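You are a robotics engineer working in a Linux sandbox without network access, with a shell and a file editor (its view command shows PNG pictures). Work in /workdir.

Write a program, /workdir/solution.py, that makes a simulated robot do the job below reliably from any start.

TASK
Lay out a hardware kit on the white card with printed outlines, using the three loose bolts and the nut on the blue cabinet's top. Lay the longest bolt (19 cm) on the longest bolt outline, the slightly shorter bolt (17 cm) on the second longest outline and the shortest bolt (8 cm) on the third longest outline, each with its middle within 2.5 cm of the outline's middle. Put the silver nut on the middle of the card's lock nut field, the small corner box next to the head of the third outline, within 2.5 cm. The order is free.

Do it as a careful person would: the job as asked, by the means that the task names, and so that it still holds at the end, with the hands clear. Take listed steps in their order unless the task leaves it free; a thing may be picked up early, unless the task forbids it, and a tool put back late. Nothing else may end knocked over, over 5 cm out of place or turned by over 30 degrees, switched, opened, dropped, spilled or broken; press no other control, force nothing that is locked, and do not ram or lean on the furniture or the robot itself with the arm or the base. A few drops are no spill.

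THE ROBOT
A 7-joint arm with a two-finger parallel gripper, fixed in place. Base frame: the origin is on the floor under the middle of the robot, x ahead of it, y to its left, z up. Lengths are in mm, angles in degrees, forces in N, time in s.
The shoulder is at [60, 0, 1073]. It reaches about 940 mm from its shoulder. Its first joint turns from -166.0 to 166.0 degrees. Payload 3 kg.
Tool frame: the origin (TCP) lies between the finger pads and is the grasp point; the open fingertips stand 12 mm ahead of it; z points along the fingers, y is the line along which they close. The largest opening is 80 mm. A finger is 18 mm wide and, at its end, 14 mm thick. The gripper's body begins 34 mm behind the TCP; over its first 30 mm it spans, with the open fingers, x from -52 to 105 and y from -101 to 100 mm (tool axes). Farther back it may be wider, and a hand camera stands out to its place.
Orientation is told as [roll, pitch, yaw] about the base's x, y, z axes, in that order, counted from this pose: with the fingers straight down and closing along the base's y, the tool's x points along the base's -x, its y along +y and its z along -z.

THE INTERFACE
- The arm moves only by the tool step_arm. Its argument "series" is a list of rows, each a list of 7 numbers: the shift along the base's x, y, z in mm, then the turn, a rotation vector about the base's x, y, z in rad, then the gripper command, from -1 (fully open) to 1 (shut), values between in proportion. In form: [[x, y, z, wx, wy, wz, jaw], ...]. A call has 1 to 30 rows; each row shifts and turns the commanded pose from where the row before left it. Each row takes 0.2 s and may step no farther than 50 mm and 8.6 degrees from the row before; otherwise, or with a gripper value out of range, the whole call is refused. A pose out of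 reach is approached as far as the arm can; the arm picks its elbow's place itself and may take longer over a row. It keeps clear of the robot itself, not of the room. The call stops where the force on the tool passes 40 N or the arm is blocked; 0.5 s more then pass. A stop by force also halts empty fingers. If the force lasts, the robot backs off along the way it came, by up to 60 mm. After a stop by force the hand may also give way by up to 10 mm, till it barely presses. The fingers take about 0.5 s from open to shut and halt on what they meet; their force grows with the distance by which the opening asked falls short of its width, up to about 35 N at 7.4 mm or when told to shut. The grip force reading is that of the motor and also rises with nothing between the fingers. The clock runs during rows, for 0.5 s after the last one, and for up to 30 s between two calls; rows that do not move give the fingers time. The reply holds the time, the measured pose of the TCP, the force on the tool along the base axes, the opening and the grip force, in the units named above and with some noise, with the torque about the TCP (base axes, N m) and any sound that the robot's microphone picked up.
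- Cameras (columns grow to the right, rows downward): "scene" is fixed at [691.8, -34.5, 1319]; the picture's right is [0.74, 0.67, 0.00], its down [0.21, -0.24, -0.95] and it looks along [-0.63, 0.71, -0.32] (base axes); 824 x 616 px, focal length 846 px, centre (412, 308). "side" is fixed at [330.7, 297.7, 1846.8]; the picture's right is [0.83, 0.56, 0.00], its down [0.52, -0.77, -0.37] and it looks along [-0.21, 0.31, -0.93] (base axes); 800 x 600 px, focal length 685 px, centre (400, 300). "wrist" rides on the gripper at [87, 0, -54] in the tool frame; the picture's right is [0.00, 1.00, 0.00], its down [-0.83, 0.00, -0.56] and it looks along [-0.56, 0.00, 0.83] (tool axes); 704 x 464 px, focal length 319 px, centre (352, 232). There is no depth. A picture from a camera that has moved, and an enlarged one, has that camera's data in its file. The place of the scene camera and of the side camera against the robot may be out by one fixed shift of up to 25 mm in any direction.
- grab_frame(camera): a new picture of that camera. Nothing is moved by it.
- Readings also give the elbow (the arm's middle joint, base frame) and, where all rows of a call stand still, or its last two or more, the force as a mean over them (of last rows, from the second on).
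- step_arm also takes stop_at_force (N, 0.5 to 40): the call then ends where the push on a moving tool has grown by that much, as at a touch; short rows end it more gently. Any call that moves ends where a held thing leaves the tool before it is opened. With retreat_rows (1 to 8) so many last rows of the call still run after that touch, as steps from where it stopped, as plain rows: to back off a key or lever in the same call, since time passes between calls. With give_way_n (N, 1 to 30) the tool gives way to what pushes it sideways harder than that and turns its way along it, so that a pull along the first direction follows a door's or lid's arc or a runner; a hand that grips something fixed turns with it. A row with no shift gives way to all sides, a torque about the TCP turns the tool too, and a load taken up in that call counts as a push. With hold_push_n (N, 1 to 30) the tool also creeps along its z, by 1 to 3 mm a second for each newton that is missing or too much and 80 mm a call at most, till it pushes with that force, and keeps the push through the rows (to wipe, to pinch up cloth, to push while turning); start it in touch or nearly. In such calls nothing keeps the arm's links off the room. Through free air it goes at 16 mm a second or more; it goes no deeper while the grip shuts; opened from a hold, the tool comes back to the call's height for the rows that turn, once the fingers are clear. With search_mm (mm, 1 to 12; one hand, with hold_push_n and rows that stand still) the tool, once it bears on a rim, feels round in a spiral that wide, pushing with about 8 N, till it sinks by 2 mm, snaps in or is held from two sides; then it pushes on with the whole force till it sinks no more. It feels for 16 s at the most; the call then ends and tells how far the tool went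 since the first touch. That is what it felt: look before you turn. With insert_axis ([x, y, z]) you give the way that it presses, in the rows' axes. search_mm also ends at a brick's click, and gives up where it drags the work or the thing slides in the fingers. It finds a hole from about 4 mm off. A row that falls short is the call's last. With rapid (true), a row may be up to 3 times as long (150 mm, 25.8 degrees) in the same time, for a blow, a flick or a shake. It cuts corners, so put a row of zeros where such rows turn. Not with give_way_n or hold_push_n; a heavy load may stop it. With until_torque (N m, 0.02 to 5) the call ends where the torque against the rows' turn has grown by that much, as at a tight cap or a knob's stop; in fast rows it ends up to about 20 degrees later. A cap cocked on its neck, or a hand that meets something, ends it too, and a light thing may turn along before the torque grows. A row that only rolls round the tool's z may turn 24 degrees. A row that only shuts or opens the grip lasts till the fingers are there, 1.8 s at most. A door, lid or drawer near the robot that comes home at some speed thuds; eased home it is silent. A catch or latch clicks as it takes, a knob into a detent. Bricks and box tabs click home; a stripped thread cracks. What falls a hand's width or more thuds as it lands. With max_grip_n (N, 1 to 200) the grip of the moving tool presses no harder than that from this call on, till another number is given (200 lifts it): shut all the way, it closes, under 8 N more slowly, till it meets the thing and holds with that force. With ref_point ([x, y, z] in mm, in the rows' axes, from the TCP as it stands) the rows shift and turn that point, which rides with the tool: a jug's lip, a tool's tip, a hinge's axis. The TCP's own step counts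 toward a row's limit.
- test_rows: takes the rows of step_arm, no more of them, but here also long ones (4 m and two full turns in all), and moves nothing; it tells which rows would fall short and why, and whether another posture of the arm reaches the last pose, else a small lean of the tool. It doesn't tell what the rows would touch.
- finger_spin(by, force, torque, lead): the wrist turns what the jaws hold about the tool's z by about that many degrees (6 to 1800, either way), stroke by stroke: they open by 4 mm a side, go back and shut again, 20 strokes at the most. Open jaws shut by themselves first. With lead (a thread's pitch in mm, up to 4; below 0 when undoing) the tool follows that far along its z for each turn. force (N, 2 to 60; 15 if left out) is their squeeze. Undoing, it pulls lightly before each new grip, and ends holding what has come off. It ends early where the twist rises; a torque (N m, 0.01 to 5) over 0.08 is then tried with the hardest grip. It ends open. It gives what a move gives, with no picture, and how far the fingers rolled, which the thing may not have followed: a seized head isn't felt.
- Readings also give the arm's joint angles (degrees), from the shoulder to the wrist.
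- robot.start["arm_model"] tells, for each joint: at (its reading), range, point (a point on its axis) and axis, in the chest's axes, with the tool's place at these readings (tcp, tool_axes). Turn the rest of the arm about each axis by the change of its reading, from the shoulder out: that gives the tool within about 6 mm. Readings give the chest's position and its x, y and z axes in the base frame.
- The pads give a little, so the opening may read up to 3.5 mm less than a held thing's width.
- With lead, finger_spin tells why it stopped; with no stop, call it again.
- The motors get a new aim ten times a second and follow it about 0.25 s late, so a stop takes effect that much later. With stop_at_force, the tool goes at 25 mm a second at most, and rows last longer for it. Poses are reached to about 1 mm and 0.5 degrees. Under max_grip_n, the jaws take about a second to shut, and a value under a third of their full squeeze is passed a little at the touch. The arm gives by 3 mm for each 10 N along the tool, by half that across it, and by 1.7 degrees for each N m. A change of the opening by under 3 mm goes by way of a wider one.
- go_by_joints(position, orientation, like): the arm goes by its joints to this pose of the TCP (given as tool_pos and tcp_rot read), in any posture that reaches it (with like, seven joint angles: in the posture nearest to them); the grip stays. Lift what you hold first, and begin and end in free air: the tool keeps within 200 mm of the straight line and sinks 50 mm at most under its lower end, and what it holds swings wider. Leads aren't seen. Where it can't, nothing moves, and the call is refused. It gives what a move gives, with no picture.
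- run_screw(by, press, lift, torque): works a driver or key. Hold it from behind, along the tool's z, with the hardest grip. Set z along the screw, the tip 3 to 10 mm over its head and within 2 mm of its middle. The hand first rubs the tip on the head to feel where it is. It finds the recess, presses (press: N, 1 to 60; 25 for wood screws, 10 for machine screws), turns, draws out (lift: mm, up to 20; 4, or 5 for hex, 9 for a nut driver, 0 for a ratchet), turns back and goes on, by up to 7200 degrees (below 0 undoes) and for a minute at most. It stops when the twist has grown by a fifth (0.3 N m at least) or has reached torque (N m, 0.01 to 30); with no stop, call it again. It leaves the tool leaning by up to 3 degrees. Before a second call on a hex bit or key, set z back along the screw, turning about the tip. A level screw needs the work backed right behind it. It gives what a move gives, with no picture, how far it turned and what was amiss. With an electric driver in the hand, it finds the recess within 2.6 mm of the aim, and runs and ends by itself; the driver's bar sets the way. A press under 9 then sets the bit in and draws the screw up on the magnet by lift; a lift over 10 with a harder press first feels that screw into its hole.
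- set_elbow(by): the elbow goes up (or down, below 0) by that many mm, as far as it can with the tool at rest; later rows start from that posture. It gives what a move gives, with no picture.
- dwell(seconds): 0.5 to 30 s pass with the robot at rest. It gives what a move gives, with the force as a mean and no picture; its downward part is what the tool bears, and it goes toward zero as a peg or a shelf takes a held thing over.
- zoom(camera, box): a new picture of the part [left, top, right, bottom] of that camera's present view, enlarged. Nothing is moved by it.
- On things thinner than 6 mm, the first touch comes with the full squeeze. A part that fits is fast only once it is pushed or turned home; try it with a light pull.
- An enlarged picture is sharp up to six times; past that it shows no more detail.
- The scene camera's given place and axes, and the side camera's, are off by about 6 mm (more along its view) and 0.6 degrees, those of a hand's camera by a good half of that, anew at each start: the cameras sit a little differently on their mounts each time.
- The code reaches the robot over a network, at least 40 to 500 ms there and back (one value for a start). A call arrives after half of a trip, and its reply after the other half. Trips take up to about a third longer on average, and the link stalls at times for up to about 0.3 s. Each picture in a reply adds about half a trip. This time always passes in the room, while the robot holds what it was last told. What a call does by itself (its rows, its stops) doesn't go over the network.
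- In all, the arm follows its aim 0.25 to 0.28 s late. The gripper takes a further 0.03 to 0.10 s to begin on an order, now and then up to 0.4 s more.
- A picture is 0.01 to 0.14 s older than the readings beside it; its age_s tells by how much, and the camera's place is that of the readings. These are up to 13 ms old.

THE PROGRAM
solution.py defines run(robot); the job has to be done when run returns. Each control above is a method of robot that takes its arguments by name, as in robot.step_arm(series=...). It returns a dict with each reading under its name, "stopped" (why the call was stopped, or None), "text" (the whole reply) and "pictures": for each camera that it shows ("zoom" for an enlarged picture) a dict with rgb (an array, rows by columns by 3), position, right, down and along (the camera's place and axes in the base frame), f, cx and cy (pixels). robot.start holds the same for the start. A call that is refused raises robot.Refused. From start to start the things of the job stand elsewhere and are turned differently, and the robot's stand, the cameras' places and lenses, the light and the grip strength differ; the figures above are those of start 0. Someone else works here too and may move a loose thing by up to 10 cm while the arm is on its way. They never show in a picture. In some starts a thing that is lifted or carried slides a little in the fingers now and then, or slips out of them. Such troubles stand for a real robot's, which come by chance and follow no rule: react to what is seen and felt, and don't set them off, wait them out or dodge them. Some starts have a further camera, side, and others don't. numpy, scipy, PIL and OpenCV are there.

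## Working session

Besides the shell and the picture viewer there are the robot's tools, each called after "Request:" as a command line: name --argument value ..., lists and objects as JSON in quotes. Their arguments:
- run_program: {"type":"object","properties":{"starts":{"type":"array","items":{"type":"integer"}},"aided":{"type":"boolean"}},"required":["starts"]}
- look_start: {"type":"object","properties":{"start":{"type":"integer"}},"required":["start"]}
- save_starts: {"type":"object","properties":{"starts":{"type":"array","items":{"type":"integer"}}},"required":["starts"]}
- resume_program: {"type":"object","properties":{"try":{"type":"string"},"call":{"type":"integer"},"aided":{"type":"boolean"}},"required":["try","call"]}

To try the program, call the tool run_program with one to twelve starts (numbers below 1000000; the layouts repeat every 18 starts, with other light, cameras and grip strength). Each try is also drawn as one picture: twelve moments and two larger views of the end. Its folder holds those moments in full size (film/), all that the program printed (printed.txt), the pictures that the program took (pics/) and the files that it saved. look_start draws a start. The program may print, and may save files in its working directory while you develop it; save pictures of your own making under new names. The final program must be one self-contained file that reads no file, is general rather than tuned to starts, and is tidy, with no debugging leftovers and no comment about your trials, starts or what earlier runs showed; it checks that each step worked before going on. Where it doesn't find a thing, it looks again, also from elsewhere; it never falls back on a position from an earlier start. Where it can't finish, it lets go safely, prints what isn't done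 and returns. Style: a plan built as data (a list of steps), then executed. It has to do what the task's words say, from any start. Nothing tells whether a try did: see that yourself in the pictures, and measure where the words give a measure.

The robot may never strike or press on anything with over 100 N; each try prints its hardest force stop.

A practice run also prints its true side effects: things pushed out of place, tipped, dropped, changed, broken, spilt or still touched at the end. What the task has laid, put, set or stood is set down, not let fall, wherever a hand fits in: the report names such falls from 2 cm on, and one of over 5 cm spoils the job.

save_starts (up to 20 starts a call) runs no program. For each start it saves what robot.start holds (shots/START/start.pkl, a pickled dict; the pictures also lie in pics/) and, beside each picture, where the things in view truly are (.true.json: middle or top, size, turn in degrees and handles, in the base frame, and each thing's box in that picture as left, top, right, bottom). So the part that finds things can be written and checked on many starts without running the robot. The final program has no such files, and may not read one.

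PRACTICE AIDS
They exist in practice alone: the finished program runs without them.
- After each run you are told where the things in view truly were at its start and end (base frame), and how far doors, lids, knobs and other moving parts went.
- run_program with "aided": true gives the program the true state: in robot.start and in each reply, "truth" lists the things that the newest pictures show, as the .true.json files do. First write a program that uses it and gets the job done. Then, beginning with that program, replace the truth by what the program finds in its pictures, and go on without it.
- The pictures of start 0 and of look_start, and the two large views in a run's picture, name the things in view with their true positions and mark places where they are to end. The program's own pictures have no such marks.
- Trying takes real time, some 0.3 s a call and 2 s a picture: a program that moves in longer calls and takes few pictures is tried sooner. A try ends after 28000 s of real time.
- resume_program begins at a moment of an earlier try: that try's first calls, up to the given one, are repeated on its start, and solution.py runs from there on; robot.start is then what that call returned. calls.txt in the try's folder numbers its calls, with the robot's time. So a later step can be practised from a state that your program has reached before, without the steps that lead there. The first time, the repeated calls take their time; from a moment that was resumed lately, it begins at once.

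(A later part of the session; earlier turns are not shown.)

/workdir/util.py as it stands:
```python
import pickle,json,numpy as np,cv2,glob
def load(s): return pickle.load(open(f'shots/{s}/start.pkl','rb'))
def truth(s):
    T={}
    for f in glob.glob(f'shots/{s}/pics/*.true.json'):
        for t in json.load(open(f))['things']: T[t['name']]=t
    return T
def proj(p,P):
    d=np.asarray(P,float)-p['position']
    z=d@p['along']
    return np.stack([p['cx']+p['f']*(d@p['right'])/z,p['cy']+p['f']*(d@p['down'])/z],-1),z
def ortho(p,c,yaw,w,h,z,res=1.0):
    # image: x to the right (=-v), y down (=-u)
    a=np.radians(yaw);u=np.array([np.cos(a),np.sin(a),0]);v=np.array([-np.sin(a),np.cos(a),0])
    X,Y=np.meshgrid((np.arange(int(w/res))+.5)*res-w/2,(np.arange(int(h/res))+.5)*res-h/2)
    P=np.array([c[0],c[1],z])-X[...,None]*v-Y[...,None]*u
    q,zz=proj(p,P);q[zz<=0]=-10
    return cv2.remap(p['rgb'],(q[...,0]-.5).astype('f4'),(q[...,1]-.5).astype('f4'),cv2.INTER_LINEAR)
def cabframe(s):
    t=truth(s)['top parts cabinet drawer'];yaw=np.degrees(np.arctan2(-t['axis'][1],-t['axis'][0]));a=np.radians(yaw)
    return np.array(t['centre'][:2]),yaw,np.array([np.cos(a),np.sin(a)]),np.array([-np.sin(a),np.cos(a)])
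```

View /workdir/o.png

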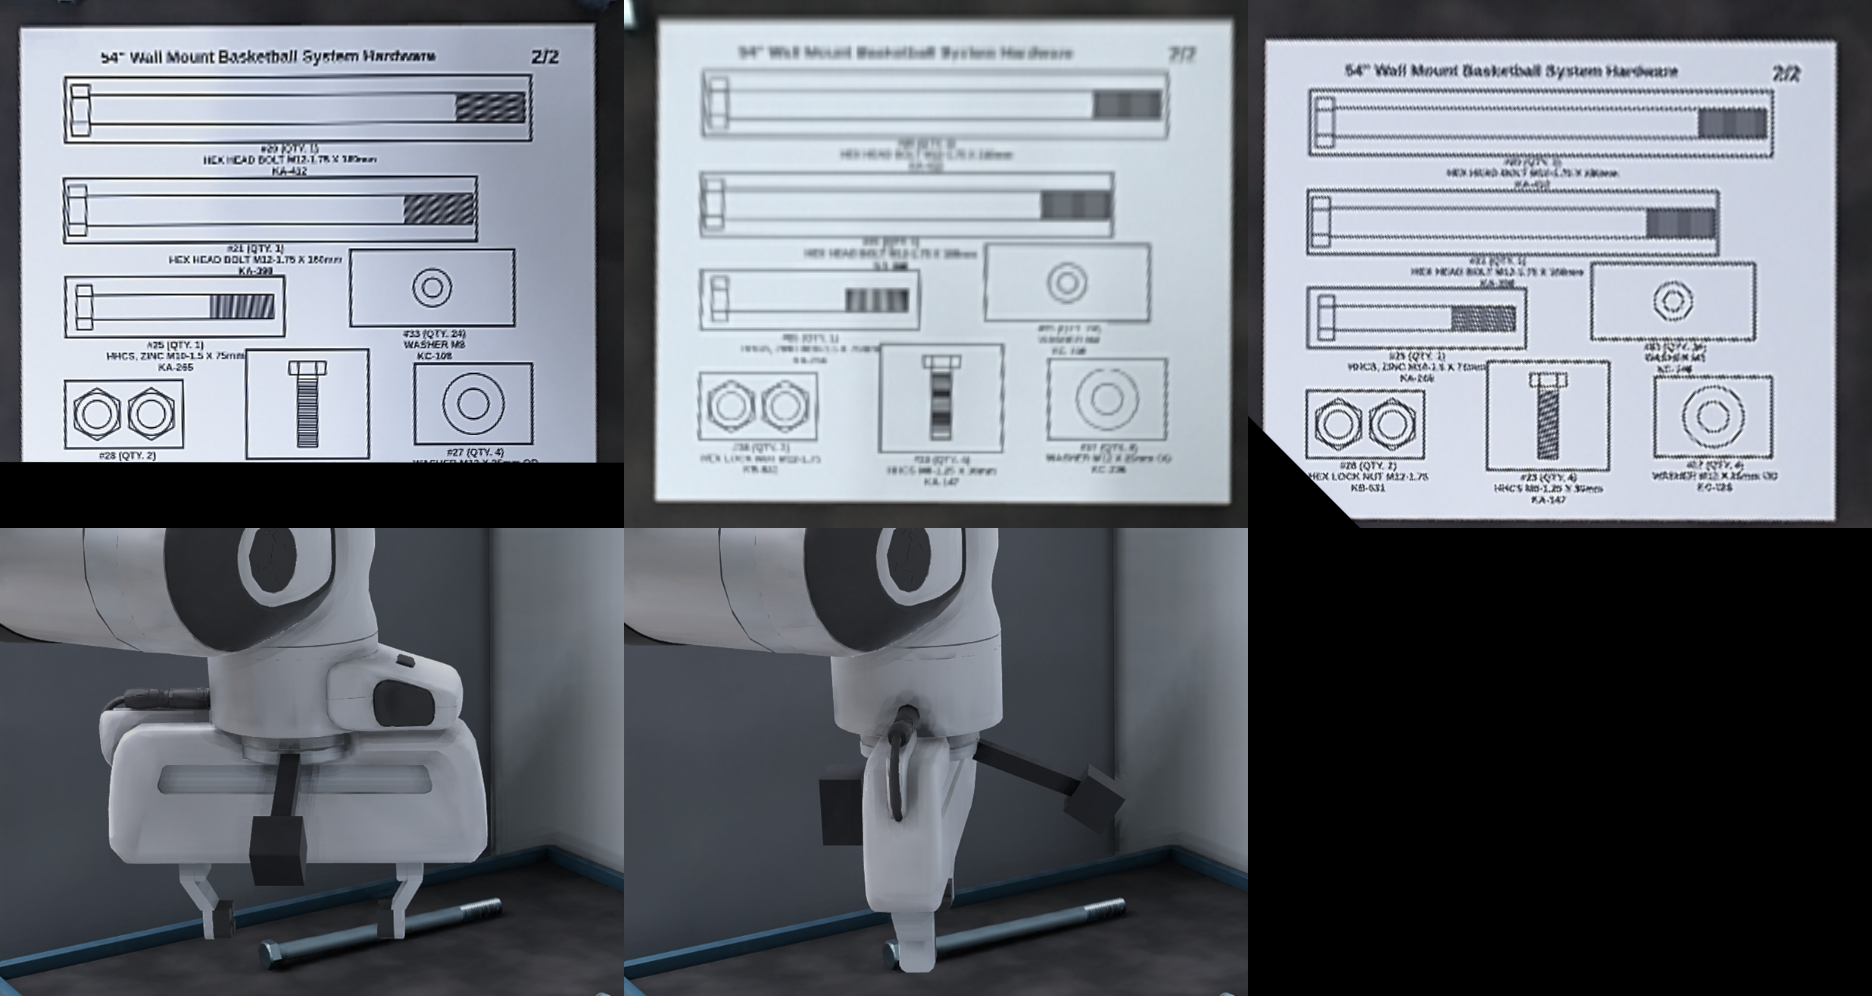

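```bash
mkdir -p /workdir/src; cd /workdir; cat > src/00_head.py <<'E'
"""Lay three bolts and a lock nut on their printed outlines on the kit card.

The cabinet's top, the card and the parts are found in the hand camera's pictures.
Lengths are in mm, angles in degrees, forces in N; places are in the robot's base frame.
"""
from dataclasses import dataclass, replace
from itertools import product

import cv2
import numpy as np
from scipy import ndimage
from scipy.optimize import least_squares
from scipy.spatial.transform import Rotation


@dataclass(frozen=True)
class Part:
    name: str
    length: float       # overall; the nut's width across its flats
    shank: float        # diameter; the nut's width across its flats
    head: float         # width across the corners
    height: float       # of its top when it lies flat
    field: tuple        # middle of its outline on the card

    @property
    def is_bolt(self):
        return self.length > 2 * self.head


LONGEST = Part("longest bolt", 188, 12, 21, 18, (-4.2, 65.4))
SECOND = Part("second longest bolt", 168, 12, 21, 18, (-15.4, 23.6))
SHORTEST = Part("shortest bolt", 81, 10, 18, 16, (-55.3, -16.4))
NUT = Part("lock nut", 19, 19, 22, 12, (-76.2, -61.2))
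PARTS = (LONGEST, SECOND, SHORTEST, NUT)

# The card, from its middle: x along the text, y to the title. The printed heads lie towards -x.
CARD_HALF = np.array([119.0, 100.0])
CARD_THICKNESS = 3.0
PRINT_BOXES = [(-101, 52, 93, 79), (-101, 10, 70, 37), (-101, -29, -10, -4), (-101, -76, -52, -47),
               (18, -25, 86, 7), (-26, -80, 25, -35), (45, -75, 94, -41),
               (-91, 59, 90, 71), (-92, 18, 69, 30), (-90, -22, -14, -12),
               (-98, 55, -91, 76), (-100, 13, -92, 34), (-96, -26, -90, -8), (-8, -45, 8, -40)]
PRINT_THREADS = [(62, 59, 90, 71), (40, 18, 69, 30), (-40, -22, -14, -12), (-4, -75, 4, -45)]
PRINT_RINGS = [(-88, -61, 10), (-88, -61, 6), (-65, -61, 10), (-65, -61, 6),
               (52, -9, 8), (52, -9, 4), (69, -57, 12), (69, -57, 6)]

# The cabinet's top, from its middle: x to its back, y to its left.
TOP_HALF = np.array([230.0, 343.0])
RIM_WIDTH, RIM_HEIGHT = 9.0, 10.0
WALL_X = 236.0          # the wall behind it
CUPBOARD_Y = 420.0      # the side of the tall cupboard next to it
E
cat > src/10_geometry.py <<'E'


# ---------------------------------------------------------------- geometry

def heading(angle):
    return np.array([np.cos(np.radians(angle)), np.sin(np.radians(angle))])


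def bearing(vector):
    return float(np.degrees(np.arctan2(vector[1], vector[0])))


def wrapped(angle):
    return (angle + 180.0) % 360.0 - 180.0


def at_height(xy, z):
    xy = np.asarray(xy, float)
    return np.concatenate([xy, np.broadcast_to(z, xy.shape[:-1])[..., None]], axis=-1)


@dataclass(frozen=True, eq=False)
class Frame:
    """A level frame: its origin, the bearing of its x axis and its height."""
    xy: np.ndarray
    angle: float
    z: float

    @property
    def axes(self):
        return np.array([heading(self.angle), heading(self.angle + 90)])

    def world(self, local):
        return self.xy + np.asarray(local, float) @ self.axes

    def local(self, world):
        return (np.asarray(world, float)[..., :2] - self.xy) @ self.axes.T


@dataclass(frozen=True, eq=False)
class View:
    """A picture with its camera. The rows of axes are its right, down and along."""
    rgb: np.ndarray
    position: np.ndarray
    axes: np.ndarray
    f: float
    centre: np.ndarray
    clear: np.ndarray       # the pixels that the hand doesn't cover

    @staticmethod
    def of(picture):
        rgb = np.asarray(picture["rgb"], np.float32)
        axes = np.array([picture[k] for k in ("right", "down", "along")], float)
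        return View(rgb, np.array(picture["position"], float), axes, picture["f"],
                    np.array([picture["cx"], picture["cy"]]) - 0.5, np.ones(rgb.shape[:2], np.float32))

    def remounted(self, mount):
        """The view with its camera shifted (mount[:3]) and turned (mount[3:]) in its own axes."""
        turn = Rotation.from_rotvec(mount[3:], degrees=True).as_matrix()
        return replace(self, position=self.position + mount[:3] @ self.axes, axes=turn.T @ self.axes)

    def pixels(self, points):
        seen = (points - self.position) @ self.axes.T
        return self.centre + self.f * seen[..., :2] / np.maximum(seen[..., 2:], 1e-3)

    def on_level(self, pixels, z):
        rays = at_height((pixels - self.centre) / self.f, 1.0) @ self.axes
        return self.position[:2] + rays[..., :2] * (z - self.position[2]) / rays[..., 2:]

    def sample(self, image, points):
        """The image's values at a 2-d array of points, and which of the points are in sight."""
        where = np.clip(self.pixels(points), -1e4, 1e4).astype(np.float32)
        values = cv2.remap(image, where, None, cv2.INTER_LINEAR, borderMode=cv2.BORDER_REPLICATE)
        return values, cv2.remap(self.clear, where, None, cv2.INTER_LINEAR) > 0.99

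    def from_above(self, image, frame, half, step):
        """The image as a plan of the frame's level: columns along its x, rows along its y."""
        return self.sample(image, at_height(frame.world(grid(half, step)), frame.z))


def grid(half, step):
    counts = (np.asarray(half) / step).astype(int)
    return np.stack(np.meshgrid(*[np.arange(-n, n + 1) * step for n in counts]), axis=-1)


def box_distance(points, half):
    """Distance of points from the edge of a centred box; below zero inside it."""
    return (np.abs(points) - half).max(axis=-1)


def blurred(image, sigma):
    return cv2.GaussianBlur(image.astype(np.float32), (0, 0), sigma)


def correlate(image, kernel):
    return cv2.filter2D(image.astype(np.float32), -1, kernel.astype(np.float32),
                        borderType=cv2.BORDER_CONSTANT)
E
cat > src/20_card.py <<'E'


# ---------------------------------------------------------------- the card and the cabinet's top

def printed_ink(points):
    """How much ink the card bears at points of its own frame, from 0 to 1."""
    def from_box(x0, y0, x1, y1):
        return box_distance(points - [(x0 + x1) / 2, (y0 + y1) / 2], [(x1 - x0) / 2, (y1 - y0) / 2])
    lines = [np.abs(from_box(*box)) for box in PRINT_BOXES]
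    lines += [np.abs(np.linalg.norm(points - [x, y], axis=-1) - r) for x, y, r in PRINT_RINGS]
    lines += [np.maximum(from_box(*box), 0) for box in PRINT_THREADS]
    return np.exp(-np.min(lines, axis=0) ** 2 / 2).astype(np.float32)


def whiteness(view):
    return view.rgb.min(axis=2)


def blueness(view):
    rgb = blurred(view.rgb, 0.7)
    return (rgb[..., 2] - rgb[..., 0]) / (rgb[..., 2] + rgb[..., 0] + 20)


def print_match(view, card):
    """Correlation of the picture with the print that a card lying there would show."""
    half = CARD_HALF - 8
    plan, seen = view.from_above(whiteness(view), card, half, 1.0)
    if seen.mean() < 0.1:
        return 0.0
    darkness = 1 - blurred(plan, 1.5) / (blurred(ndimage.grey_closing(plan, 25), 6) + 1)
    ink = blurred(printed_ink(grid(half, 1.0)), 1.5)
    return float(np.nan_to_num(np.corrcoef(darkness[seen], ink[seen])[0, 1]))


def spot_card(view):
    """The card in any picture that shows all of it; its height follows from its size."""
    white = blurred(whiteness(view), 0.7)
    best, best_match = None, 0.25
    for level in range(60, 250, 20):
        contours, _ = cv2.findContours((white > level).astype(np.uint8), cv2.RETR_LIST, cv2.CHAIN_APPROX_NONE)
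        for contour in contours:
            if cv2.contourArea(contour) < 2000:
                continue
            patch = cv2.drawContours(np.zeros(white.shape, np.uint8), [contour], 0, 1, -1)
            patch = cv2.morphologyEx(patch, cv2.MORPH_OPEN, cv2.getStructuringElement(cv2.MORPH_ELLIPSE, (11, 11)))
            if patch.sum() < 2000:
                continue
            hull = cv2.convexHull(cv2.findNonZero(patch))[:, 0].astype(float)
            outline = view.on_level(hull, view.position[2] - 500).astype(np.float32)
            middle, sides, angle = cv2.minAreaRect(outline)
            ratio = max(sides) / max(min(sides), 1)
            if abs(ratio - CARD_HALF[0] / CARD_HALF[1]) > 0.15 or cv2.contourArea(outline) < 0.85 * np.prod(sides):
                continue
            scale = np.sqrt(4 * CARD_HALF.prod() / np.prod(sides))
            xy = view.position[:2] + scale * (np.array(middle) - view.position[:2])
            for turn in (0, 180):
                card = Frame(xy, angle + turn + 90 * (sides[1] > sides[0]), view.position[2] - 500 * scale)
                match = print_match(view, card)
                if match > best_match:
                    best, best_match = card, match
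    return best


def edge_pixels(view, image, frame, half, side, reach, contrast, falling=True):
    """Pixels along one side (an outward unit vector) of a box where the image steps outwards."""
    side = np.array(side, float)
    along = side[::-1]
    offsets = np.arange(-reach, reach + 0.1, 0.25)
    stations = np.linspace(-0.92, 0.92, 50)[:, None] * along * half + side * half
    points = at_height(frame.world(stations[:, None] + offsets[:, None] * side), frame.z)
    profile, seen = view.sample(image, points)
    step = ndimage.gaussian_filter1d(profile, 4, axis=1, order=1) * (-10 if falling else 10)
    rows, peak = np.arange(len(step)), step.argmax(axis=1)
    good = seen.all(axis=1) & (step[rows, peak] > contrast) & (peak > 0) & (peak < len(offsets) - 1)
    return view.pixels(points[rows, peak][good])


SIDES = ((1, 0), (-1, 0), (0, 1), (0, -1))


def card_edges(view, card, reach):
    white = whiteness(view)
    return [edge_pixels(view, white, card, CARD_HALF, side, reach, 25) for side in SIDES]


def edge_errors(view, edges, frame, half):
    return np.concatenate([frame.local(view.on_level(pixels, frame.z)) @ side - half @ np.abs(side)
                           for pixels, side in zip(edges, SIDES)])


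def calibrate(views, cards):
    """The hand camera's mounting error and the card, from several views of the card lying still.

    Also gives the worst view's median misfit.
    """
    edges = [card_edges(view, card, 8) for view, card in zip(views, cards)]

    def misfits(q):
        card = Frame(q[6:8], q[8], q[9])
        return [edge_errors(view.remounted(q[:6]), found, card, CARD_HALF + q[10])
                for view, found in zip(views, edges)]

    def residuals(q):
        return np.concatenate([*misfits(q), q[:3] / 8, q[3:6] / 0.8, q[10:] * 2])

    first = cards[0]
    q = least_squares(residuals, [0] * 6 + [*first.xy, first.angle, first.z, 0], loss="soft_l1", f_scale=0.3).x
    worst = max(np.median(np.abs(errors)) if len(errors) else np.inf for errors in misfits(q))
    return q[:6], Frame(q[6:8], q[8], q[9]), worst


def spot_top(views, card):
    """The cabinet's top: a blue rim of the known size round a dark mat, with the card inside it."""
    step, half = 5.0, np.array([700.0, 700.0])
    level = Frame(card.xy, bearing(card.xy), card.z - CARD_THICKNESS + RIM_HEIGHT)
    blue, dark = 0.0, 0.0
    for view in views:
        plan, seen = view.from_above(blurred(blueness(view), 1.0), level, half, step)
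        blue = blue + np.clip(plan - ndimage.grey_opening(plan, 9), 0, 0.2) / 0.2 * seen
        plan, seen = view.from_above(whiteness(view), level, half, step)
        dark = dark + np.where(plan < 110, 1.0, -1.0) * seen
    cells = grid([430, 430], step)
    best, best_score = None, 0.15
    for turn in np.arange(-75, 75.1, 1.5):
        turned = Frame(np.zeros(2), turn, 0.0)
        distance = box_distance(turned.local(cells), TOP_HALF)
        rim = np.exp(-((distance + RIM_WIDTH / 2) / 6) ** 2)
        mat = (distance < -20) & (distance > -60)
        score = (correlate(blue, rim / rim.sum()) + 0.3 * correlate(dark, mat / mat.sum())) / len(views)
        score[box_distance(turned.local(grid(half, step)), TOP_HALF - 80) > 0] = 0
        peak = np.unravel_index(score.argmax(), score.shape)
        if score[peak] > best_score:
            best_score = score[peak]
            best = Frame(level.world(grid(half, step)[peak]), level.angle + turn, card.z - CARD_THICKNESS)
    return best


def fit_top(views, top):
    """The top, fitted to that edge of each rim's upper face which is turned away from the camera."""
    rim = replace(top, z=top.z + RIM_HEIGHT)
    found = []
    for view in views:
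        blue = blueness(view)
        for side in SIDES:
            outer = rim.local(view.position) @ side < TOP_HALF @ np.abs(side)
            half = TOP_HALF if outer else TOP_HALF - RIM_WIDTH
            pixels = edge_pixels(view, blue, rim, half, side, 10, 0.04, falling=outer)
            found.append((view.on_level(pixels, rim.z), np.array(side), half @ np.abs(side)))

    def residuals(q):
        frame = Frame(q[:2], q[2], rim.z)
        return np.concatenate([frame.local(points) @ side - edge for points, side, edge in found])

    q = least_squares(residuals, [*top.xy, top.angle], loss="cauchy").x
    return Frame(q[:2], q[2], top.z), int((np.abs(residuals(q)) < 2.5).sum())
E
cat src/00_head.py src/10_geometry.py src/20_card.py > core.py
cat > t_card.py <<'E'
from core import *
from util import *
import time
for s in range(18):
    d=load(s);T=truth(s);f=T['next card long bolt field']
    tc=Frame(np.array(f['top'][:2]),f['yaw'],963);tc=Frame(tc.world(-np.array(SECOND.field)),f['yaw'],963)
    o=f'{s:2d}'
    for cam in ['scene','side','wrist']:
        v=View.of(d['pictures'][cam]);t=time.time();c=spot_card(v)
        o+=f' | {cam} '+('None' if c is None else f'{(c.xy-tc.xy).round()} {c.z-963:.0f} {wrapped(c.angle-tc.angle):.1f} m{print_match(v,c):.2f} {time.time()-t:.1f}s')
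    print(o)
E
python3 t_card.py
```

```text
 0 | scene [ -5. -15.] 15 0.5 m0.71 3.1s | side [-3. -9.] 8 -0.0 m0.74 2.7s | wrist [-1.  3.] 1 -0.1 m0.70 2.2s
 1 | scene [  2. -20.] 20 -0.8 m0.70 2.6s | side [-13.  -6.] -1 0.1 m0.76 2.2s | wrist None
 2 | scene [ 3. -8.] 8 -0.1 m0.74 2.4s | side [-8. -6.] 6 -0.1 m0.76 3.4s | wrist [-0. -1.] -3 0.0 m0.72 2.6s
 3 | scene [-13.  -7.] 7 0.2 m0.71 2.0s | side None | wrist [12.  1.] -10 -0.0 m0.35 5.0s
 4 | scene [26.  9.] 16 -0.8 m0.72 2.4s | side [16.  9.] 7 0.3 m0.73 2.4s | wrist [-2. -0.] 6 0.1 m0.72 2.4s
 5 | scene [-1. 16.] 12 -0.0 m0.73 3.0s | side [-8. 20.] 16 0.2 m0.73 3.3s | wrist [-2. -4.] -1 -0.2 m0.57 2.4s
 6 | scene [12.  2.] 2 -0.2 m0.74 3.3s | side [  9. -15.] -3 0.0 m0.71 0.9s | wrist [-0.  1.] -4 -0.2 m0.73 2.5s
 7 | scene [-17.   5.] 22 -0.5 m0.73 2.8s | side [-17.  -6.] 8 0.1 m0.73 3.2s | wrist [ 1. -0.] 0 -0.2 m0.71 2.6s
 8 | scene [  1. -15.] 15 -0.7 m0.71 3.7s | side [14. -2.] 12 0.0 m0.72 3.0s | wrist None
 9 | scene [-8. 13.] 5 -0.7 m0.74 3.4s | side [-2. 12.] 5 0.2 m0.72 3.1s | wrist [-8.  2.] 5 -0.3 m0.71 2.6s
10 | scene [12. -8.] 5 -0.2 m0.73 2.4s | side [  6. -11.] 16 0.2 m0.76 2.6s | wrist [-0. -3.] 1 -0.3 m0.71 2.8s
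11 | scene [ 6. 19.] 7 0.0 m0.71 2.9s | side None | wrist [-8. -2.] 0 -0.2 m0.74 3.1s
12 | scene [ 14. -13.] 5 0.1 m0.57 2.9s | side [13.  1.] -1 -0.2 m0.73 2.4s | wrist [ 5. -6.] -2 -0.5 m0.48 1.2s
13 | scene [-12.  12.] 1 1.1 m0.68 2.1s | side [-13.   6.] 5 -0.4 m0.72 2.8s | wrist [-1. -1.] -2 0.0 m0.75 1.9s
14 | scene [-10.  -4.] 25 0.4 m0.69 3.2s | side [-11.   9.] 9 0.4 m0.71 2.4s | wrist None
15 | scene [  2. -17.] 7 -0.1 m0.71 2.8s | side [7. 1.] 5 -0.0 m0.77 2.7s | wrist None
16 | scene [ -1. -12.] 18 0.4 m0.72 3.0s | side [ 15. -10.] 8 -0.5 m0.72 3.5s | wrist None
17 | scene [12.  0.] 9 0.3 m0.73 3.1s | side None | wrist [ 1. -4.] -5 -0.1 m0.70 3.1s
```

```bash
cd /workdir; python3 - <<'E'
import re
s=open('src/20_card.py').read()
s=s.replace('''def printed_ink(points):
    """How much ink the card bears at points of its own frame, from 0 to 1."""
''','''@cache
def printed_ink():
    """How much ink the card bears, from 0 to 1, as a plan with one pixel to the mm."""
    points = grid(CARD_HALF, 1.0)

''')
s=s.replace('''    half = CARD_HALF - 8
    plan, seen = view.from_above(whiteness(view), card, half, 1.0)
''','''    plan, seen = view.from_above(whiteness(view), card, CARD_HALF - 8, 1.0)
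''').replace("ink = blurred(printed_ink(grid(half, 1.0)), 1.5)","ink = blurred(printed_ink(), 1.5)[8:-8, 8:-8]")
s=s.replace("return view.rgb.min(axis=2)","return np.minimum(np.minimum(view.rgb[..., 0], view.rgb[..., 1]), view.rgb[..., 2])")
open('src/20_card.py','w').write(s)
s=open('src/00_head.py').read()
s=s.replace("from itertools import product","from functools import cache, cached_property\nfrom itertools import product")
open('src/00_head.py','w').write(s)
E
cat > src/50_arm.py <<'E'


# ---------------------------------------------------------------- the arm

class Trouble(Exception):
    """A step didn't work out."""


@dataclass(frozen=True, eq=False)
class Pose:
    """A pose of the TCP. Pitch below zero leans the hand to its camera's side; yaw doesn't wrap."""
    position: np.ndarray
    yaw: float
    pitch: float = 0.0
    roll: float = 0.0

    @cached_property
    def rotation(self):
        turn = Rotation.from_euler("xyz", [self.roll, self.pitch, self.yaw], degrees=True)
        return turn.as_matrix() @ np.diag([-1.0, 1.0, -1.0])

    @property
    def numbers(self):
        return np.array([*self.position, self.yaw, self.pitch, self.roll])

    def points(self, in_tool):
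        return self.position + np.asarray(in_tool, float) @ self.rotation.T

    def at(self, z):
        return replace(self, position=at_height(self.position[:2], z))

    def shifted(self, by):
        return replace(self, position=self.position + by)


class Arm:
    """Straight moves between poses, and pictures from the hand."""

    def __init__(self, robot):
        self.robot = robot
        self.reading = robot.start
        self.opening = min(robot.start["gripper_width"], FULL_OPENING)
        self.mount = np.zeros(6)
        self.aim = self.measured(bearing(self.position - SHOULDER) - robot.start["joint angles"][6])

    @property
    def position(self):
        return np.array(self.reading["tool_pos"], float)

    @property
    def width(self):
        return self.reading["gripper_width"]

    def measured(self, near_yaw):
        roll, pitch, yaw = self.reading["tcp_rot"]
        return Pose(self.position, near_yaw + wrapped(yaw - near_yaw), pitch, roll)

    def rows_to(self, start, goal, step, turn):
        change = goal.numbers - start.numbers
        count = int(np.ceil(max(np.linalg.norm(change[:3]) / step, np.abs(change[3:]).sum() / turn, 1)))
        way = [Pose(q[:3], *q[3:]) for q in np.linspace(start.numbers, goal.numbers, count + 1)]
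        return [[*(b.position - a.position), *Rotation.from_matrix(b.rotation @ a.rotation.T).as_rotvec()]
                for a, b in zip(way, way[1:])]

    def send(self, rows, **options):
        """Runs the rows; False where they were cut short."""
        jaw = 1 - 2 * self.opening / FULL_OPENING
        series = [[float(value) for value in (*row, jaw)] for row in rows]
        for first in range(0, len(series), 30):
            self.reading = self.robot.step_arm(series=series[first:first + 30], **options)
            if self.reading["stopped"] or "out of reach" in self.reading["text"]:
                return False
        return True

    def move(self, *way, step=40.0, turn=8.0):
        rows = [row for a, b in zip((self.aim, *way), way) for row in self.rows_to(a, b, step, turn)]
        if not self.send(rows + [STILL]):
            self.aim = self.measured(self.aim.yaw + self.turned_since(self.aim))
            raise Trouble(f"the arm was held up ({self.reading['stopped'] or 'out of reach'})")
        self.aim = way[-1]

    def turned_since(self, pose):
        return bearing(self.position - SHOULDER) - self.reading["joint angles"][6] - pose.yaw

    def grip(self, opening):
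        self.opening = opening
        self.send([STILL] * 3)

    def look(self):
        """A picture from the hand's camera, with the fingers marked as hiding what is behind them."""
        self.reading = self.robot.grab_frame(camera="wrist")
        view = View.of(self.reading["pictures"]["wrist"]).remounted(self.mount)
        hand = self.measured(self.aim.yaw)
        for sign, (y_from, y_to, z_from, z_to) in product((-1, 1), FINGER_IN_PICTURE):
            across = sign * (self.width / 2 + np.array([y_from, y_to]))
            corners = view.pixels(hand.points(list(product((-13, 13), across, (z_from, z_to)))))
            cv2.fillConvexPoly(view.clear, cv2.convexHull(corners.astype(np.int32)), 0)
        return view
E
cat >> src/00_head.py <<'E'

# The robot.
SHOULDER = np.array([60.0, 0.0, 1073.0])
FULL_OPENING = 80.0
STILL = [0.0] * 6
FINGER_IN_PICTURE = ((-4, 18, -13, 15), (2, 32, -45, -8))     # outwards from the pad, along the tool
E
cat > dev_survey.py <<'E'

import pickle
def run(robot):
    arm=Arm(robot);out=[]
    start=[View.of(p) for p in robot.start['pictures'].values()]
    card=spot_card(View.of(robot.start['pictures']['scene']))
    def snap(tag):
        v=arm.look();out.append(dict(tag=tag,pic=arm.reading['pictures']['wrist'],clear=v.clear>0,truth=arm.reading.get('truth'),pos=arm.reading['tool_pos'],rot=arm.reading['tcp_rot'],w=arm.width));return v
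    az=bearing(card.xy-SHOULDER[:2])
    p=Pose(at_height(card.xy-90*heading(az),card.z+310),az,5)
    arm.move(arm.aim.at(max(arm.position[2],card.z+200)),p)
    v=snap('first');card=spot_card(v) or card
    top=spot_top([v]+start,card)
    print(top)
    for a,b,h,yaw,pitch in [(-100,150,280,0,5),(-100,-150,280,0,5)]:
        arm.move(Pose(at_height(top.world([a,b]),top.z+h),top.angle+yaw,pitch));snap('half')
    for yaw,pitch,back,h in [(-70,18,20,250),(100,-10,110,220)]:
        arm.move(Pose(at_height(card.xy-back*heading(top.angle+yaw)-40*heading(top.angle),top.z+h),top.angle+yaw,pitch));snap('cal')
    pickle.dump(out,open('survey.pkl','wb'))
E
cat > build.sh <<'E'
#!/bin/bash
cd /workdir; cat src/*.py > core.py; if [ -n "$1" ]; then cat core.py $1 > solution.py; else cp core.py solution.py; fi; python3 -c "import solution"
E
chmod +x build.sh; ./build.sh dev_survey.py
```

```text
(no output)
```

Request:
run_program --starts '[0,12]' --aided true

```text
start 0: the program crashed; ended at 4 s after 2 calls; force stops 0; side effects: none; picture: runs/004_start0/film.png
truly, at the start (base frame, mm): counted extra long bolt middle [113.0, 775.0, 968.0], turned 45.0 degrees; next card extra long bolt field top [327.0, 545.0, 963.0], turned -45.0 degrees; counted long bolt middle [427.0, 452.0, 968.0], turned 45.0 degrees; next card long bolt field top [289.0, 523.0, 963.0], turned -45.0 degrees; spare medium bolt middle [193.0, 724.0, 967.0], turned 135.0 degrees; next card medium bolt field top [233.0, 523.0, 963.0], turned -45.0 degrees; counted lock nut middle [482.0, 568.0, 966.0], turned 168.0 degrees; next card lock nut field top [187.0, 507.0, 963.0], turned -45.0 degrees; next kit card middle [284.0, 496.0, 961.0], turned -45.0 degrees;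 top parts cabinet drawer middle [223.0, 435.0, 863.0], slid to 0.0 (shut 0.0, open 375.0)
truly, at the end (base frame, mm): counted extra long bolt middle [113.0, 775.0, 968.0], turned 45.0 degrees; next card extra long bolt field top [327.0, 545.0, 963.0], turned -45.0 degrees; counted long bolt middle [427.0, 452.0, 968.0], turned 45.0 degrees; next card long bolt field top [289.0, 523.0, 963.0], turned -45.0 degrees; spare medium bolt middle [193.0, 724.0, 967.0], turned 135.0 degrees; next card medium bolt field top [233.0, 523.0, 963.0], turned -45.0 degrees; counted lock nut middle [482.0, 568.0, 966.0], turned 168.0 degrees; next card lock nut field top [187.0, 507.0, 963.0], turned -45.0 degrees; next kit card middle [284.0, 496.0, 961.0], turned -45.0 degrees; top parts cabinet drawer middle [223.0, 435.0, 863.0], slid to 0.0 (shut 0.0, open 375.0)
truly, parts that move: top parts cabinet drawer slides from 0 (shut) to 375 (open) mm: 0 at the start, 0 to 0 on the way, 0 at the end
Traceback (most recent call last):
  File "solution.py", line 422, in run
    v=snap('first');card=spot_card(v) or card
  File "solution.py", line 418, in snap
    v=arm.look();out.append(dict(tag=tag,pic=arm.reading['pictures']['wrist'],clear=v.clear>0,truth=arm.reading.get('truth'),pos=arm.reading['tool_pos'],rot=arm.reading['tcp_rot'],w=arm.width));return v
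  File "solution.py", line 405, in look
    hand = self.measured(self.aim.yaw)
  File "solution.py", line 367, in measured
    roll, pitch, yaw = self.reading["tcp_rot"]
                       ~~~~~~~~~~~~^^^^^^^^^^^
KeyError: 'tcp_rot'

start 12: the program crashed; ended at 4 s after 2 calls; force stops 0; side effects: none; picture: runs/004_start12/film.png
truly, at the start (base frame, mm): counted extra long bolt middle [722.0, 367.0, 968.0], turned 0.0 degrees; next card extra long bolt field top [748.0, 154.0, 963.0], turned -90.0 degrees; counted long bolt middle [624.0, -133.0, 968.0], turned 0.0 degrees; next card long bolt field top [707.0, 165.0, 963.0], turned -90.0 degrees; spare medium bolt middle [807.0, 115.0, 967.0], turned 90.0 degrees; next card medium bolt field top [667.0, 205.0, 963.0], turned -90.0 degrees; counted lock nut middle [855.0, -9.0, 966.0], turned -163.0 degrees; next card lock nut field top [622.0, 226.0, 963.0], turned -90.0 degrees; next kit card middle [683.0, 150.0, 961.0], turned -90.0 degrees; top parts cabinet drawer middle [566.0, 150.0, 863.0], slid to 0.0 (shut 0.0, open 375.0)
truly, at the end (base frame, mm): counted extra long bolt middle [722.0, 367.0, 968.0], turned 0.0 degrees; next card extra long bolt field top [748.0, 154.0, 963.0], turned -90.0 degrees; counted long bolt middle [624.0, -133.0, 968.0], turned 0.0 degrees; next card long bolt field top [707.0, 165.0, 963.0], turned -90.0 degrees; spare medium bolt middle [807.0, 115.0, 967.0], turned 90.0 degrees; next card medium bolt field top [667.0, 205.0, 963.0], turned -90.0 degrees; counted lock nut middle [855.0, -9.0, 966.0], turned -163.0 degrees; next card lock nut field top [622.0, 226.0, 963.0], turned -90.0 degrees; next kit card middle [683.0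, 150.0, 961.0], turned -90.0 degrees; top parts cabinet drawer middle [566.0, 150.0, 863.0], slid to 0.0 (shut 0.0, open 375.0)
truly, parts that move: top parts cabinet drawer slides from 0 (shut) to 375 (open) mm: 0 at the start, 0 to 0 on the way, 0 at the end
Traceback (most recent call last):
  File "solution.py", line 422, in run
    v=snap('first');card=spot_card(v) or card
  File "solution.py", line 418, in snap
    v=arm.look();out.append(dict(tag=tag,pic=arm.reading['pictures']['wrist'],clear=v.clear>0,truth=arm.reading.get('truth'),pos=arm.reading['tool_pos'],rot=arm.reading['tcp_rot'],w=arm.width));return v
  File "solution.py", line 405, in look
    hand = self.measured(self.aim.yaw)
  File "solution.py", line 367, in measured
    roll, pitch, yaw = self.reading["tcp_rot"]
                       ~~~~~~~~~~~~^^^^^^^^^^^
KeyError: 'tcp_rot'
```

```bash
cd /workdir; python3 - <<'E'
s=open('src/50_arm.py').read()
s=s.replace('''        self.reading = self.robot.grab_frame(camera="wrist")
        view = View.of(self.reading["pictures"]["wrist"]).remounted(self.mount)
''','''        view = View.of(self.robot.grab_frame(camera="wrist")["pictures"]["wrist"]).remounted(self.mount)
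''')
open('src/50_arm.py','w').write(s)
s=open('dev_survey.py').read()
s=s.replace("import pickle\n","""import pickle
class Spy:
    def __init__(s,r): s.r=r;s.start=r.start;s.frame=None;s.Refused=r.Refused
    def __getattr__(s,n): return getattr(s.r,n)
    def grab_frame(s,**k): s.frame=s.r.grab_frame(**k);return s.frame
""").replace("arm=Arm(robot)","robot=Spy(robot);arm=Arm(robot)").replace("arm.reading['pictures']","robot.frame['pictures']").replace("arm.reading.get('truth')","robot.frame.get('truth')")
open('dev_survey.py','w').write(s)
E
./build.sh dev_survey.py
```

```text
(no output)
```

Request:
run_program --starts '[0,12,7]' --aided true

```text
start 0: the program ran to its end; ended at 21 s after 10 calls; force stops 0; side effects: none; picture: runs/005_start0/film.png
truly, at the start (base frame, mm): counted extra long bolt middle [113.0, 775.0, 968.0], turned 45.0 degrees; next card extra long bolt field top [327.0, 545.0, 963.0], turned -45.0 degrees; counted long bolt middle [427.0, 452.0, 968.0], turned 45.0 degrees; next card long bolt field top [289.0, 523.0, 963.0], turned -45.0 degrees; spare medium bolt middle [193.0, 724.0, 967.0], turned 135.0 degrees; next card medium bolt field top [233.0, 523.0, 963.0], turned -45.0 degrees; counted lock nut middle [482.0, 568.0, 966.0], turned 168.0 degrees; next card lock nut field top [187.0, 507.0, 963.0], turned -45.0 degrees; next kit card middle [284.0, 496.0, 961.0], turned -45.0 degrees; top parts cabinet drawer middle [223.0, 435.0, 863.0], slid to 0.0 (shut 0.0, open 375.0)
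truly, at the end (base frame, mm): counted extra long bolt middle [113.0, 775.0, 968.0], turned 45.0 degrees; next card extra long bolt field top [327.0, 545.0, 963.0], turned -45.0 degrees; counted long bolt middle [427.0, 452.0, 968.0], turned 45.0 degrees; next card long bolt field top [289.0, 523.0, 963.0], turned -45.0 degrees; spare medium bolt middle [193.0, 724.0, 967.0], turned 135.0 degrees; next card medium bolt field top [233.0, 523.0, 963.0], turned -45.0 degrees; counted lock nut middle [482.0, 568.0, 966.0], turned 168.0 degrees; next card lock nut field top [187.0, 507.0, 963.0], turned -45.0 degrees; next kit card middle [284.0, 496.0, 961.0], turned -45.0 degrees; top parts cabinet drawer middle [223.0, 435.0, 863.0], slid to 0.0 (shut 0.0, open 375.0)
truly, parts that move: top parts cabinet drawer slides from 0 (shut) to 375 (open) mm: 0 at the start, 0 to 0 on the way, 0 at the end
Frame(xy=array([285.10806433, 501.67718132]), angle=np.float64(45.39000578453025), z=np.float64(964.2737110484455))

start 12: the program ran to its end; ended at 23 s after 10 calls; force stops 0; side effects: none; picture: runs/005_start12/film.png
truly, at the start (base frame, mm): counted extra long bolt middle [722.0, 367.0, 968.0], turned 0.0 degrees; next card extra long bolt field top [748.0, 154.0, 963.0], turned -90.0 degrees; counted long bolt middle [624.0, -133.0, 968.0], turned 0.0 degrees; next card long bolt field top [707.0, 165.0, 963.0], turned -90.0 degrees; spare medium bolt middle [807.0, 115.0, 967.0], turned 90.0 degrees; next card medium bolt field top [667.0, 205.0, 963.0], turned -90.0 degrees; counted lock nut middle [855.0, -9.0, 966.0], turned -163.0 degrees; next card lock nut field top [622.0, 226.0, 963.0], turned -90.0 degrees; next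 kit card middle [683.0, 150.0, 961.0], turned -90.0 degrees; top parts cabinet drawer middle [566.0, 150.0, 863.0], slid to 0.0 (shut 0.0, open 375.0)
truly, at the end (base frame, mm): counted extra long bolt middle [722.0, 367.0, 968.0], turned 0.0 degrees; next card extra long bolt field top [748.0, 154.0, 963.0], turned -90.0 degrees; counted long bolt middle [624.0, -133.0, 968.0], turned 0.0 degrees; next card long bolt field top [707.0, 165.0, 963.0], turned -90.0 degrees; spare medium bolt middle [807.0, 115.0, 967.0], turned 90.0 degrees; next card medium bolt field top [667.0, 205.0, 963.0], turned -90.0 degrees; counted lock nut middle [855.0, -9.0, 966.0], turned -163.0 degrees; next card lock nut field top [622.0, 226.0, 963.0], turned -90.0 degrees; next kit card middle [683.0, 150.0, 961.0], turned -90.0 degrees; top parts cabinet drawer middle [566.0, 150.0, 863.0], slid to 0.0 (shut 0.0, open 375.0)
truly, parts that move: top parts cabinet drawer slides from 0 (shut) to 375 (open) mm: 0 at the start, 0 to 0 on the way, 0 at the end
Frame(xy=array([678.98900474, 144.35184251]), angle=np.float64(0.0022827379036165496), z=np.float64(958.1313288896622))

start 7: the program ran to its end; ended at 24 s after 10 calls; force stops 0; side effects: none; picture: runs/005_start7/film.png
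truly, at the start (base frame, mm): counted extra long bolt middle [54.0, 721.0, 968.0], turned 45.0 degrees; next card extra long bolt field top [394.0, 504.0, 963.0], turned -45.0 degrees; counted long bolt middle [620.0, 441.0, 968.0], turned 45.0 degrees; next card long bolt field top [357.0, 483.0, 963.0], turned -45.0 degrees; spare medium bolt middle [187.0, 563.0, 967.0], turned 135.0 degrees; next card medium bolt field top [300.0, 483.0, 963.0], turned -45.0 degrees; counted lock nut middle [480.0, 556.0, 966.0], turned -176.0 degrees; next card lock nut field top [254.0, 466.0, 963.0], turned -45.0 degrees; next kit card middle [351.0, 455.0, 961.0], turned -45.0 degrees; top parts cabinet drawer middle [259.0, 471.0, 863.0], slid to 0.0 (shut 0.0, open 375.0)
truly, at the end (base frame, mm): counted extra long bolt middle [54.0, 721.0, 968.0], turned 45.0 degrees; next card extra long bolt field top [394.0, 504.0, 963.0], turned -45.0 degrees; counted long bolt middle [620.0, 441.0, 968.0], turned 45.0 degrees; next card long bolt field top [357.0, 483.0, 963.0], turned -45.0 degrees; spare medium bolt middle [187.0, 563.0, 967.0], turned 135.0 degrees; next card medium bolt field top [300.0, 483.0, 963.0], turned -45.0 degrees; counted lock nut middle [480.0, 556.0, 966.0], turned -176.0 degrees; next card lock nut field top [254.0, 466.0, 963.0], turned -45.0 degrees; next kit card middle [351.0, 455.0, 961.0], turned -45.0 degrees; top parts cabinet drawer middle [259.0, 471.0, 863.0], slid to 0.0 (shut 0.0, open 375.0)
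truly, parts that move: top parts cabinet drawer slides from 0 (shut) to 375 (open) mm: 0 at the start, 0 to 0 on the way, 0 at the end
Frame(xy=array([314.96689121, 540.00456157]), angle=np.float64(44.89410102986737), z=np.float64(960.8484470036199))
```

```bash
cd /workdir; cat > t_cal.py <<'E'
from core import *
from util import *
import sys,time
def views(path):
    D=pickle.load(open(path,'rb'))
    return D,[replace(View.of(d['pic']),clear=d['clear'].astype('f4')) for d in D]
if __name__=='__main__':
  ims=[]
  for s in [0,12,7]:
    D,V=views(f'runs/005_start{s}/survey.pkl')
    cards=[spot_card(v) for v in V]
    print(s,[None if c is None else (c.xy.round(1).tolist(),round(c.z,1),round(c.angle,1)) for c in cards])
    use=[(v,c) for v,c in zip(V,cards) if c is not None]
    m,card,worst=calibrate(*zip(*use))
    print('  mount',m.round(2),card,worst,truth(s)['next kit card']['centre'])
    V=[v.remounted(m) for v in V]
    top=spot_top(V,card);top,n=fit_top(V,top)
    c,yaw,u,w=cabframe(s)
    print('  top',(top.xy-c)@u,(top.xy-c)@w,top.angle,n)
    rim=replace(top,z=top.z+10)
    for side in SIDES:
        o=[]
        for v in V:
            outer=rim.local(v.position)@side<TOP_HALF@np.abs(side)
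            half=TOP_HALF if outer else TOP_HALF-RIM_WIDTH
            px=edge_pixels(v,blueness(v),rim,half,side,10,0.04,falling=outer)
            if len(px)>5:
                e=(v.on_level(px,rim.z)-c)@np.array([u,w]).T@side;o.append(f"{'o' if outer else 'i'}{np.median(e):.1f}({len(e)},{np.std(e):.1f})")
        print('  ',side,*o)
    ims.append(np.hstack([cv2.resize((v.rgb*(0.5+0.5*v.clear[...,None])).astype('u1'),(380,250),interpolation=cv2.INTER_AREA) for v in V]))
  cv2.imwrite('o.png',np.vstack(ims)[...,::-1])
E
python3 t_cal.py
```

```text
0 [([280.2, 493.0], np.float64(967.3), 314.9), ([279.5, 494.2], np.float64(966.3), 315.0), ([279.3, 494.3], np.float64(967.8), 314.9), ([281.7, 498.6], np.float64(967.3), 314.9), ([286.0, 492.1], np.float64(964.8), 314.9)]
  mount [-1.12  1.18  6.01 -0.04 -0.08 -0.16] Frame(xy=array([283.43870076, 495.7709069 ]), angle=np.float64(314.9979549730805), z=np.float64(962.8845833918688)) 0.13189911811831934 [284.0, 496.0, 961.0]
  top 100.91577898795046 4.438438981715414 45.023840766781014 262
   (1, 0) o330.9(37,0.4) o330.3(33,0.2) o330.3(33,0.3) o331.4(17,0.1) o330.8(27,0.4)
   (-1, 0) o126.1(22,0.3) o126.6(23,1.3) o126.3(35,1.4)
   (0, 1) o341.2(29,0.6) o341.9(37,0.7) o339.1(8,0.2)
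   (0, -1) o338.5(40,0.2) o336.9(7,0.1) o338.4(38,0.3)
12 [([688.8, 146.4], np.float64(961.1), 269.6), ([686.6, 144.9], np.float64(960.6), 269.6), ([688.9, 145.5], np.float64(960.4), 269.6), ([680.0, 143.7], np.float64(959.6), 269.6), ([685.6, 156.2], np.float64(961.9), 269.5)]
  mount [ 1.96 -2.41 -4.15  0.18  0.39 -0.32] Frame(xy=array([682.40300221, 149.93403458]), angle=np.float64(270.0275671485001), z=np.float64(962.9554934745803)) 0.18409817962025699 [683.0, 150.0, 961.0]
  top 99.65013946836098 4.236015793784787 0.03915755303723386 241
   (1, 0) o329.7(33,3.1) o328.9(33,0.1) o329.0(34,0.3) o330.0(22,1.8) o329.9(27,0.2)
   (-1, 0) o127.7(8,0.1) o127.1(31,0.3) o127.5(26,2.4)
   (0, 1) o340.2(35,0.5) o341.3(38,0.9)
   (0, -1) o338.7(39,0.2) o337.8(6,0.1) o338.5(39,0.2)
7 [([350.9, 455.5], np.float64(963.8), 314.8), ([350.6, 454.6], np.float64(964.7), 314.9), ([351.1, 455.7], np.float64(964.7), 314.8), ([351.4, 455.1], np.float64(964.5), 314.8), ([351.4, 455.6], np.float64(964.6), 314.9)]
  mount [ 1.94 -1.13  2.13 -0.09 -0.24 -0.25] Frame(xy=array([351.01757037, 455.20625485]), angle=np.float64(314.9611509126897), z=np.float64(964.0550910001898)) 0.15761952294437265 [351.0, 455.0, 961.0]
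  top 99.53173431920234 4.470840624501996 45.02417452532335 263
   (1, 0) o329.4(29,1.6) o328.8(33,0.4) o329.1(33,0.4) o330.1(15,0.2) o329.9(27,0.3)
   (-1, 0) o127.0(29,0.4) o126.8(23,0.2) o126.5(41,2.3)
   (0, 1) o340.5(33,0.7) o341.1(37,0.7)
   (0, -1) o338.6(49,0.2) o337.4(7,0.1) o338.6(37,0.2) o337.3(28,0.1)
```

View /workdir/o.png

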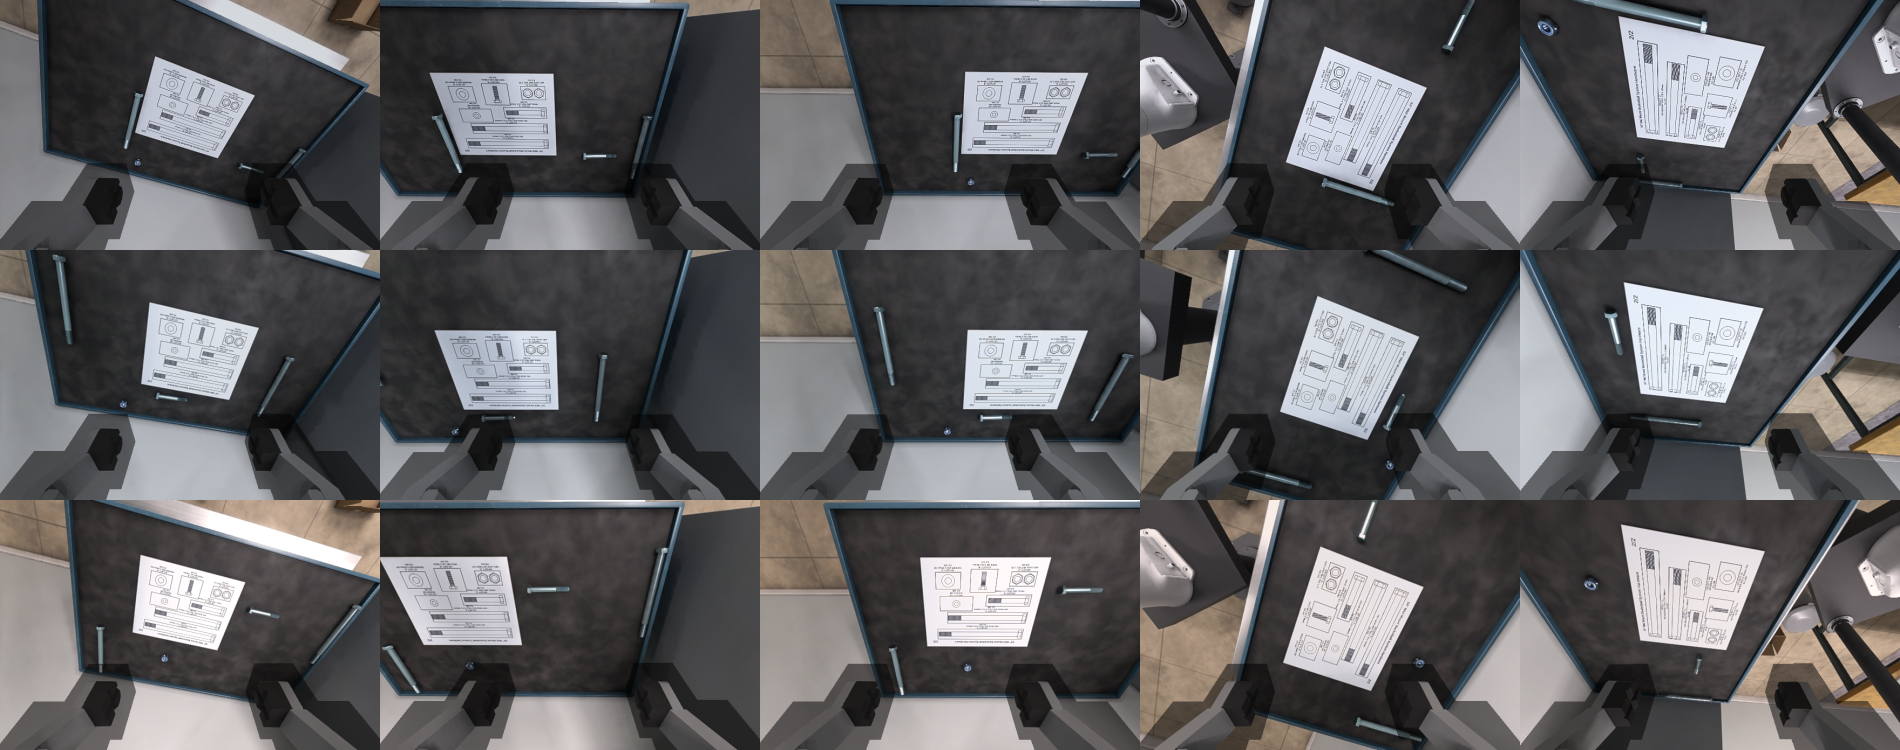

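```bash
cd /workdir; sed -i 's/^TOP_HALF = .*/TOP_HALF = np.array([228.3, 339.5])/; s/^WALL_X = 236.0/WALL_X = 233.0/; s/^RIM_WIDTH, RIM_HEIGHT = .*/RIM_WIDTH, RIM_HEIGHT = 8.0, 10.0/' src/00_head.py; ./build.sh dev_survey.py; cat > t_feat.py <<'E'
from t_cal import *
rows=[]
for s,k in [(0,1),(12,2),(7,1)]:
    D,V=views(f'runs/005_start{s}/survey.pkl')
    cards=[spot_card(v) for v in V]
    use=[(v,c) for v,c in zip(V,cards) if c is not None]
    m,card,worst=calibrate(*zip(*use))
    V=[v.remounted(m) for v in V]
    top=spot_top(V,card);top,n=fit_top(V,top)
    v=V[k];fr=Frame(top.xy,top.angle-90,top.z+7)
    rgb,seen=v.from_above(v.rgb,fr,TOP_HALF[::-1]+10,1.12)
    rgb=rgb[::-1];seen=seen[::-1]
    L=np.log(blurred(rgb,0.8)+8)
    med=np.median(L[seen],axis=0)
    cy=(L[...,1]-L[...,0])-(med[1]-med[0]);bl=(L[...,2]-L[...,1])-(med[2]-med[1])
    f=lambda x:np.repeat(np.clip(100+x*600,0,255)[...,None],3,2)
    rows.append(np.hstack([np.clip(rgb*1.5,0,255),f(cy),f(bl)])*np.tile(seen,(1,3))[...,None])
    print(np.exp(med)-8)
cv2.imwrite('o.png',np.vstack(rows)[...,::-1])
E
python3 t_feat.py
```

```text
[43.841015 43.510998 45.599308]
[54.2929   55.091984 57.353256]
[55.093456 52.28032  52.100796][ WARN:0@21.106] global loadsave.cpp:1063 imwrite_ Unsupported depth image for selected encoder is fallbacked to CV_8U.
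```

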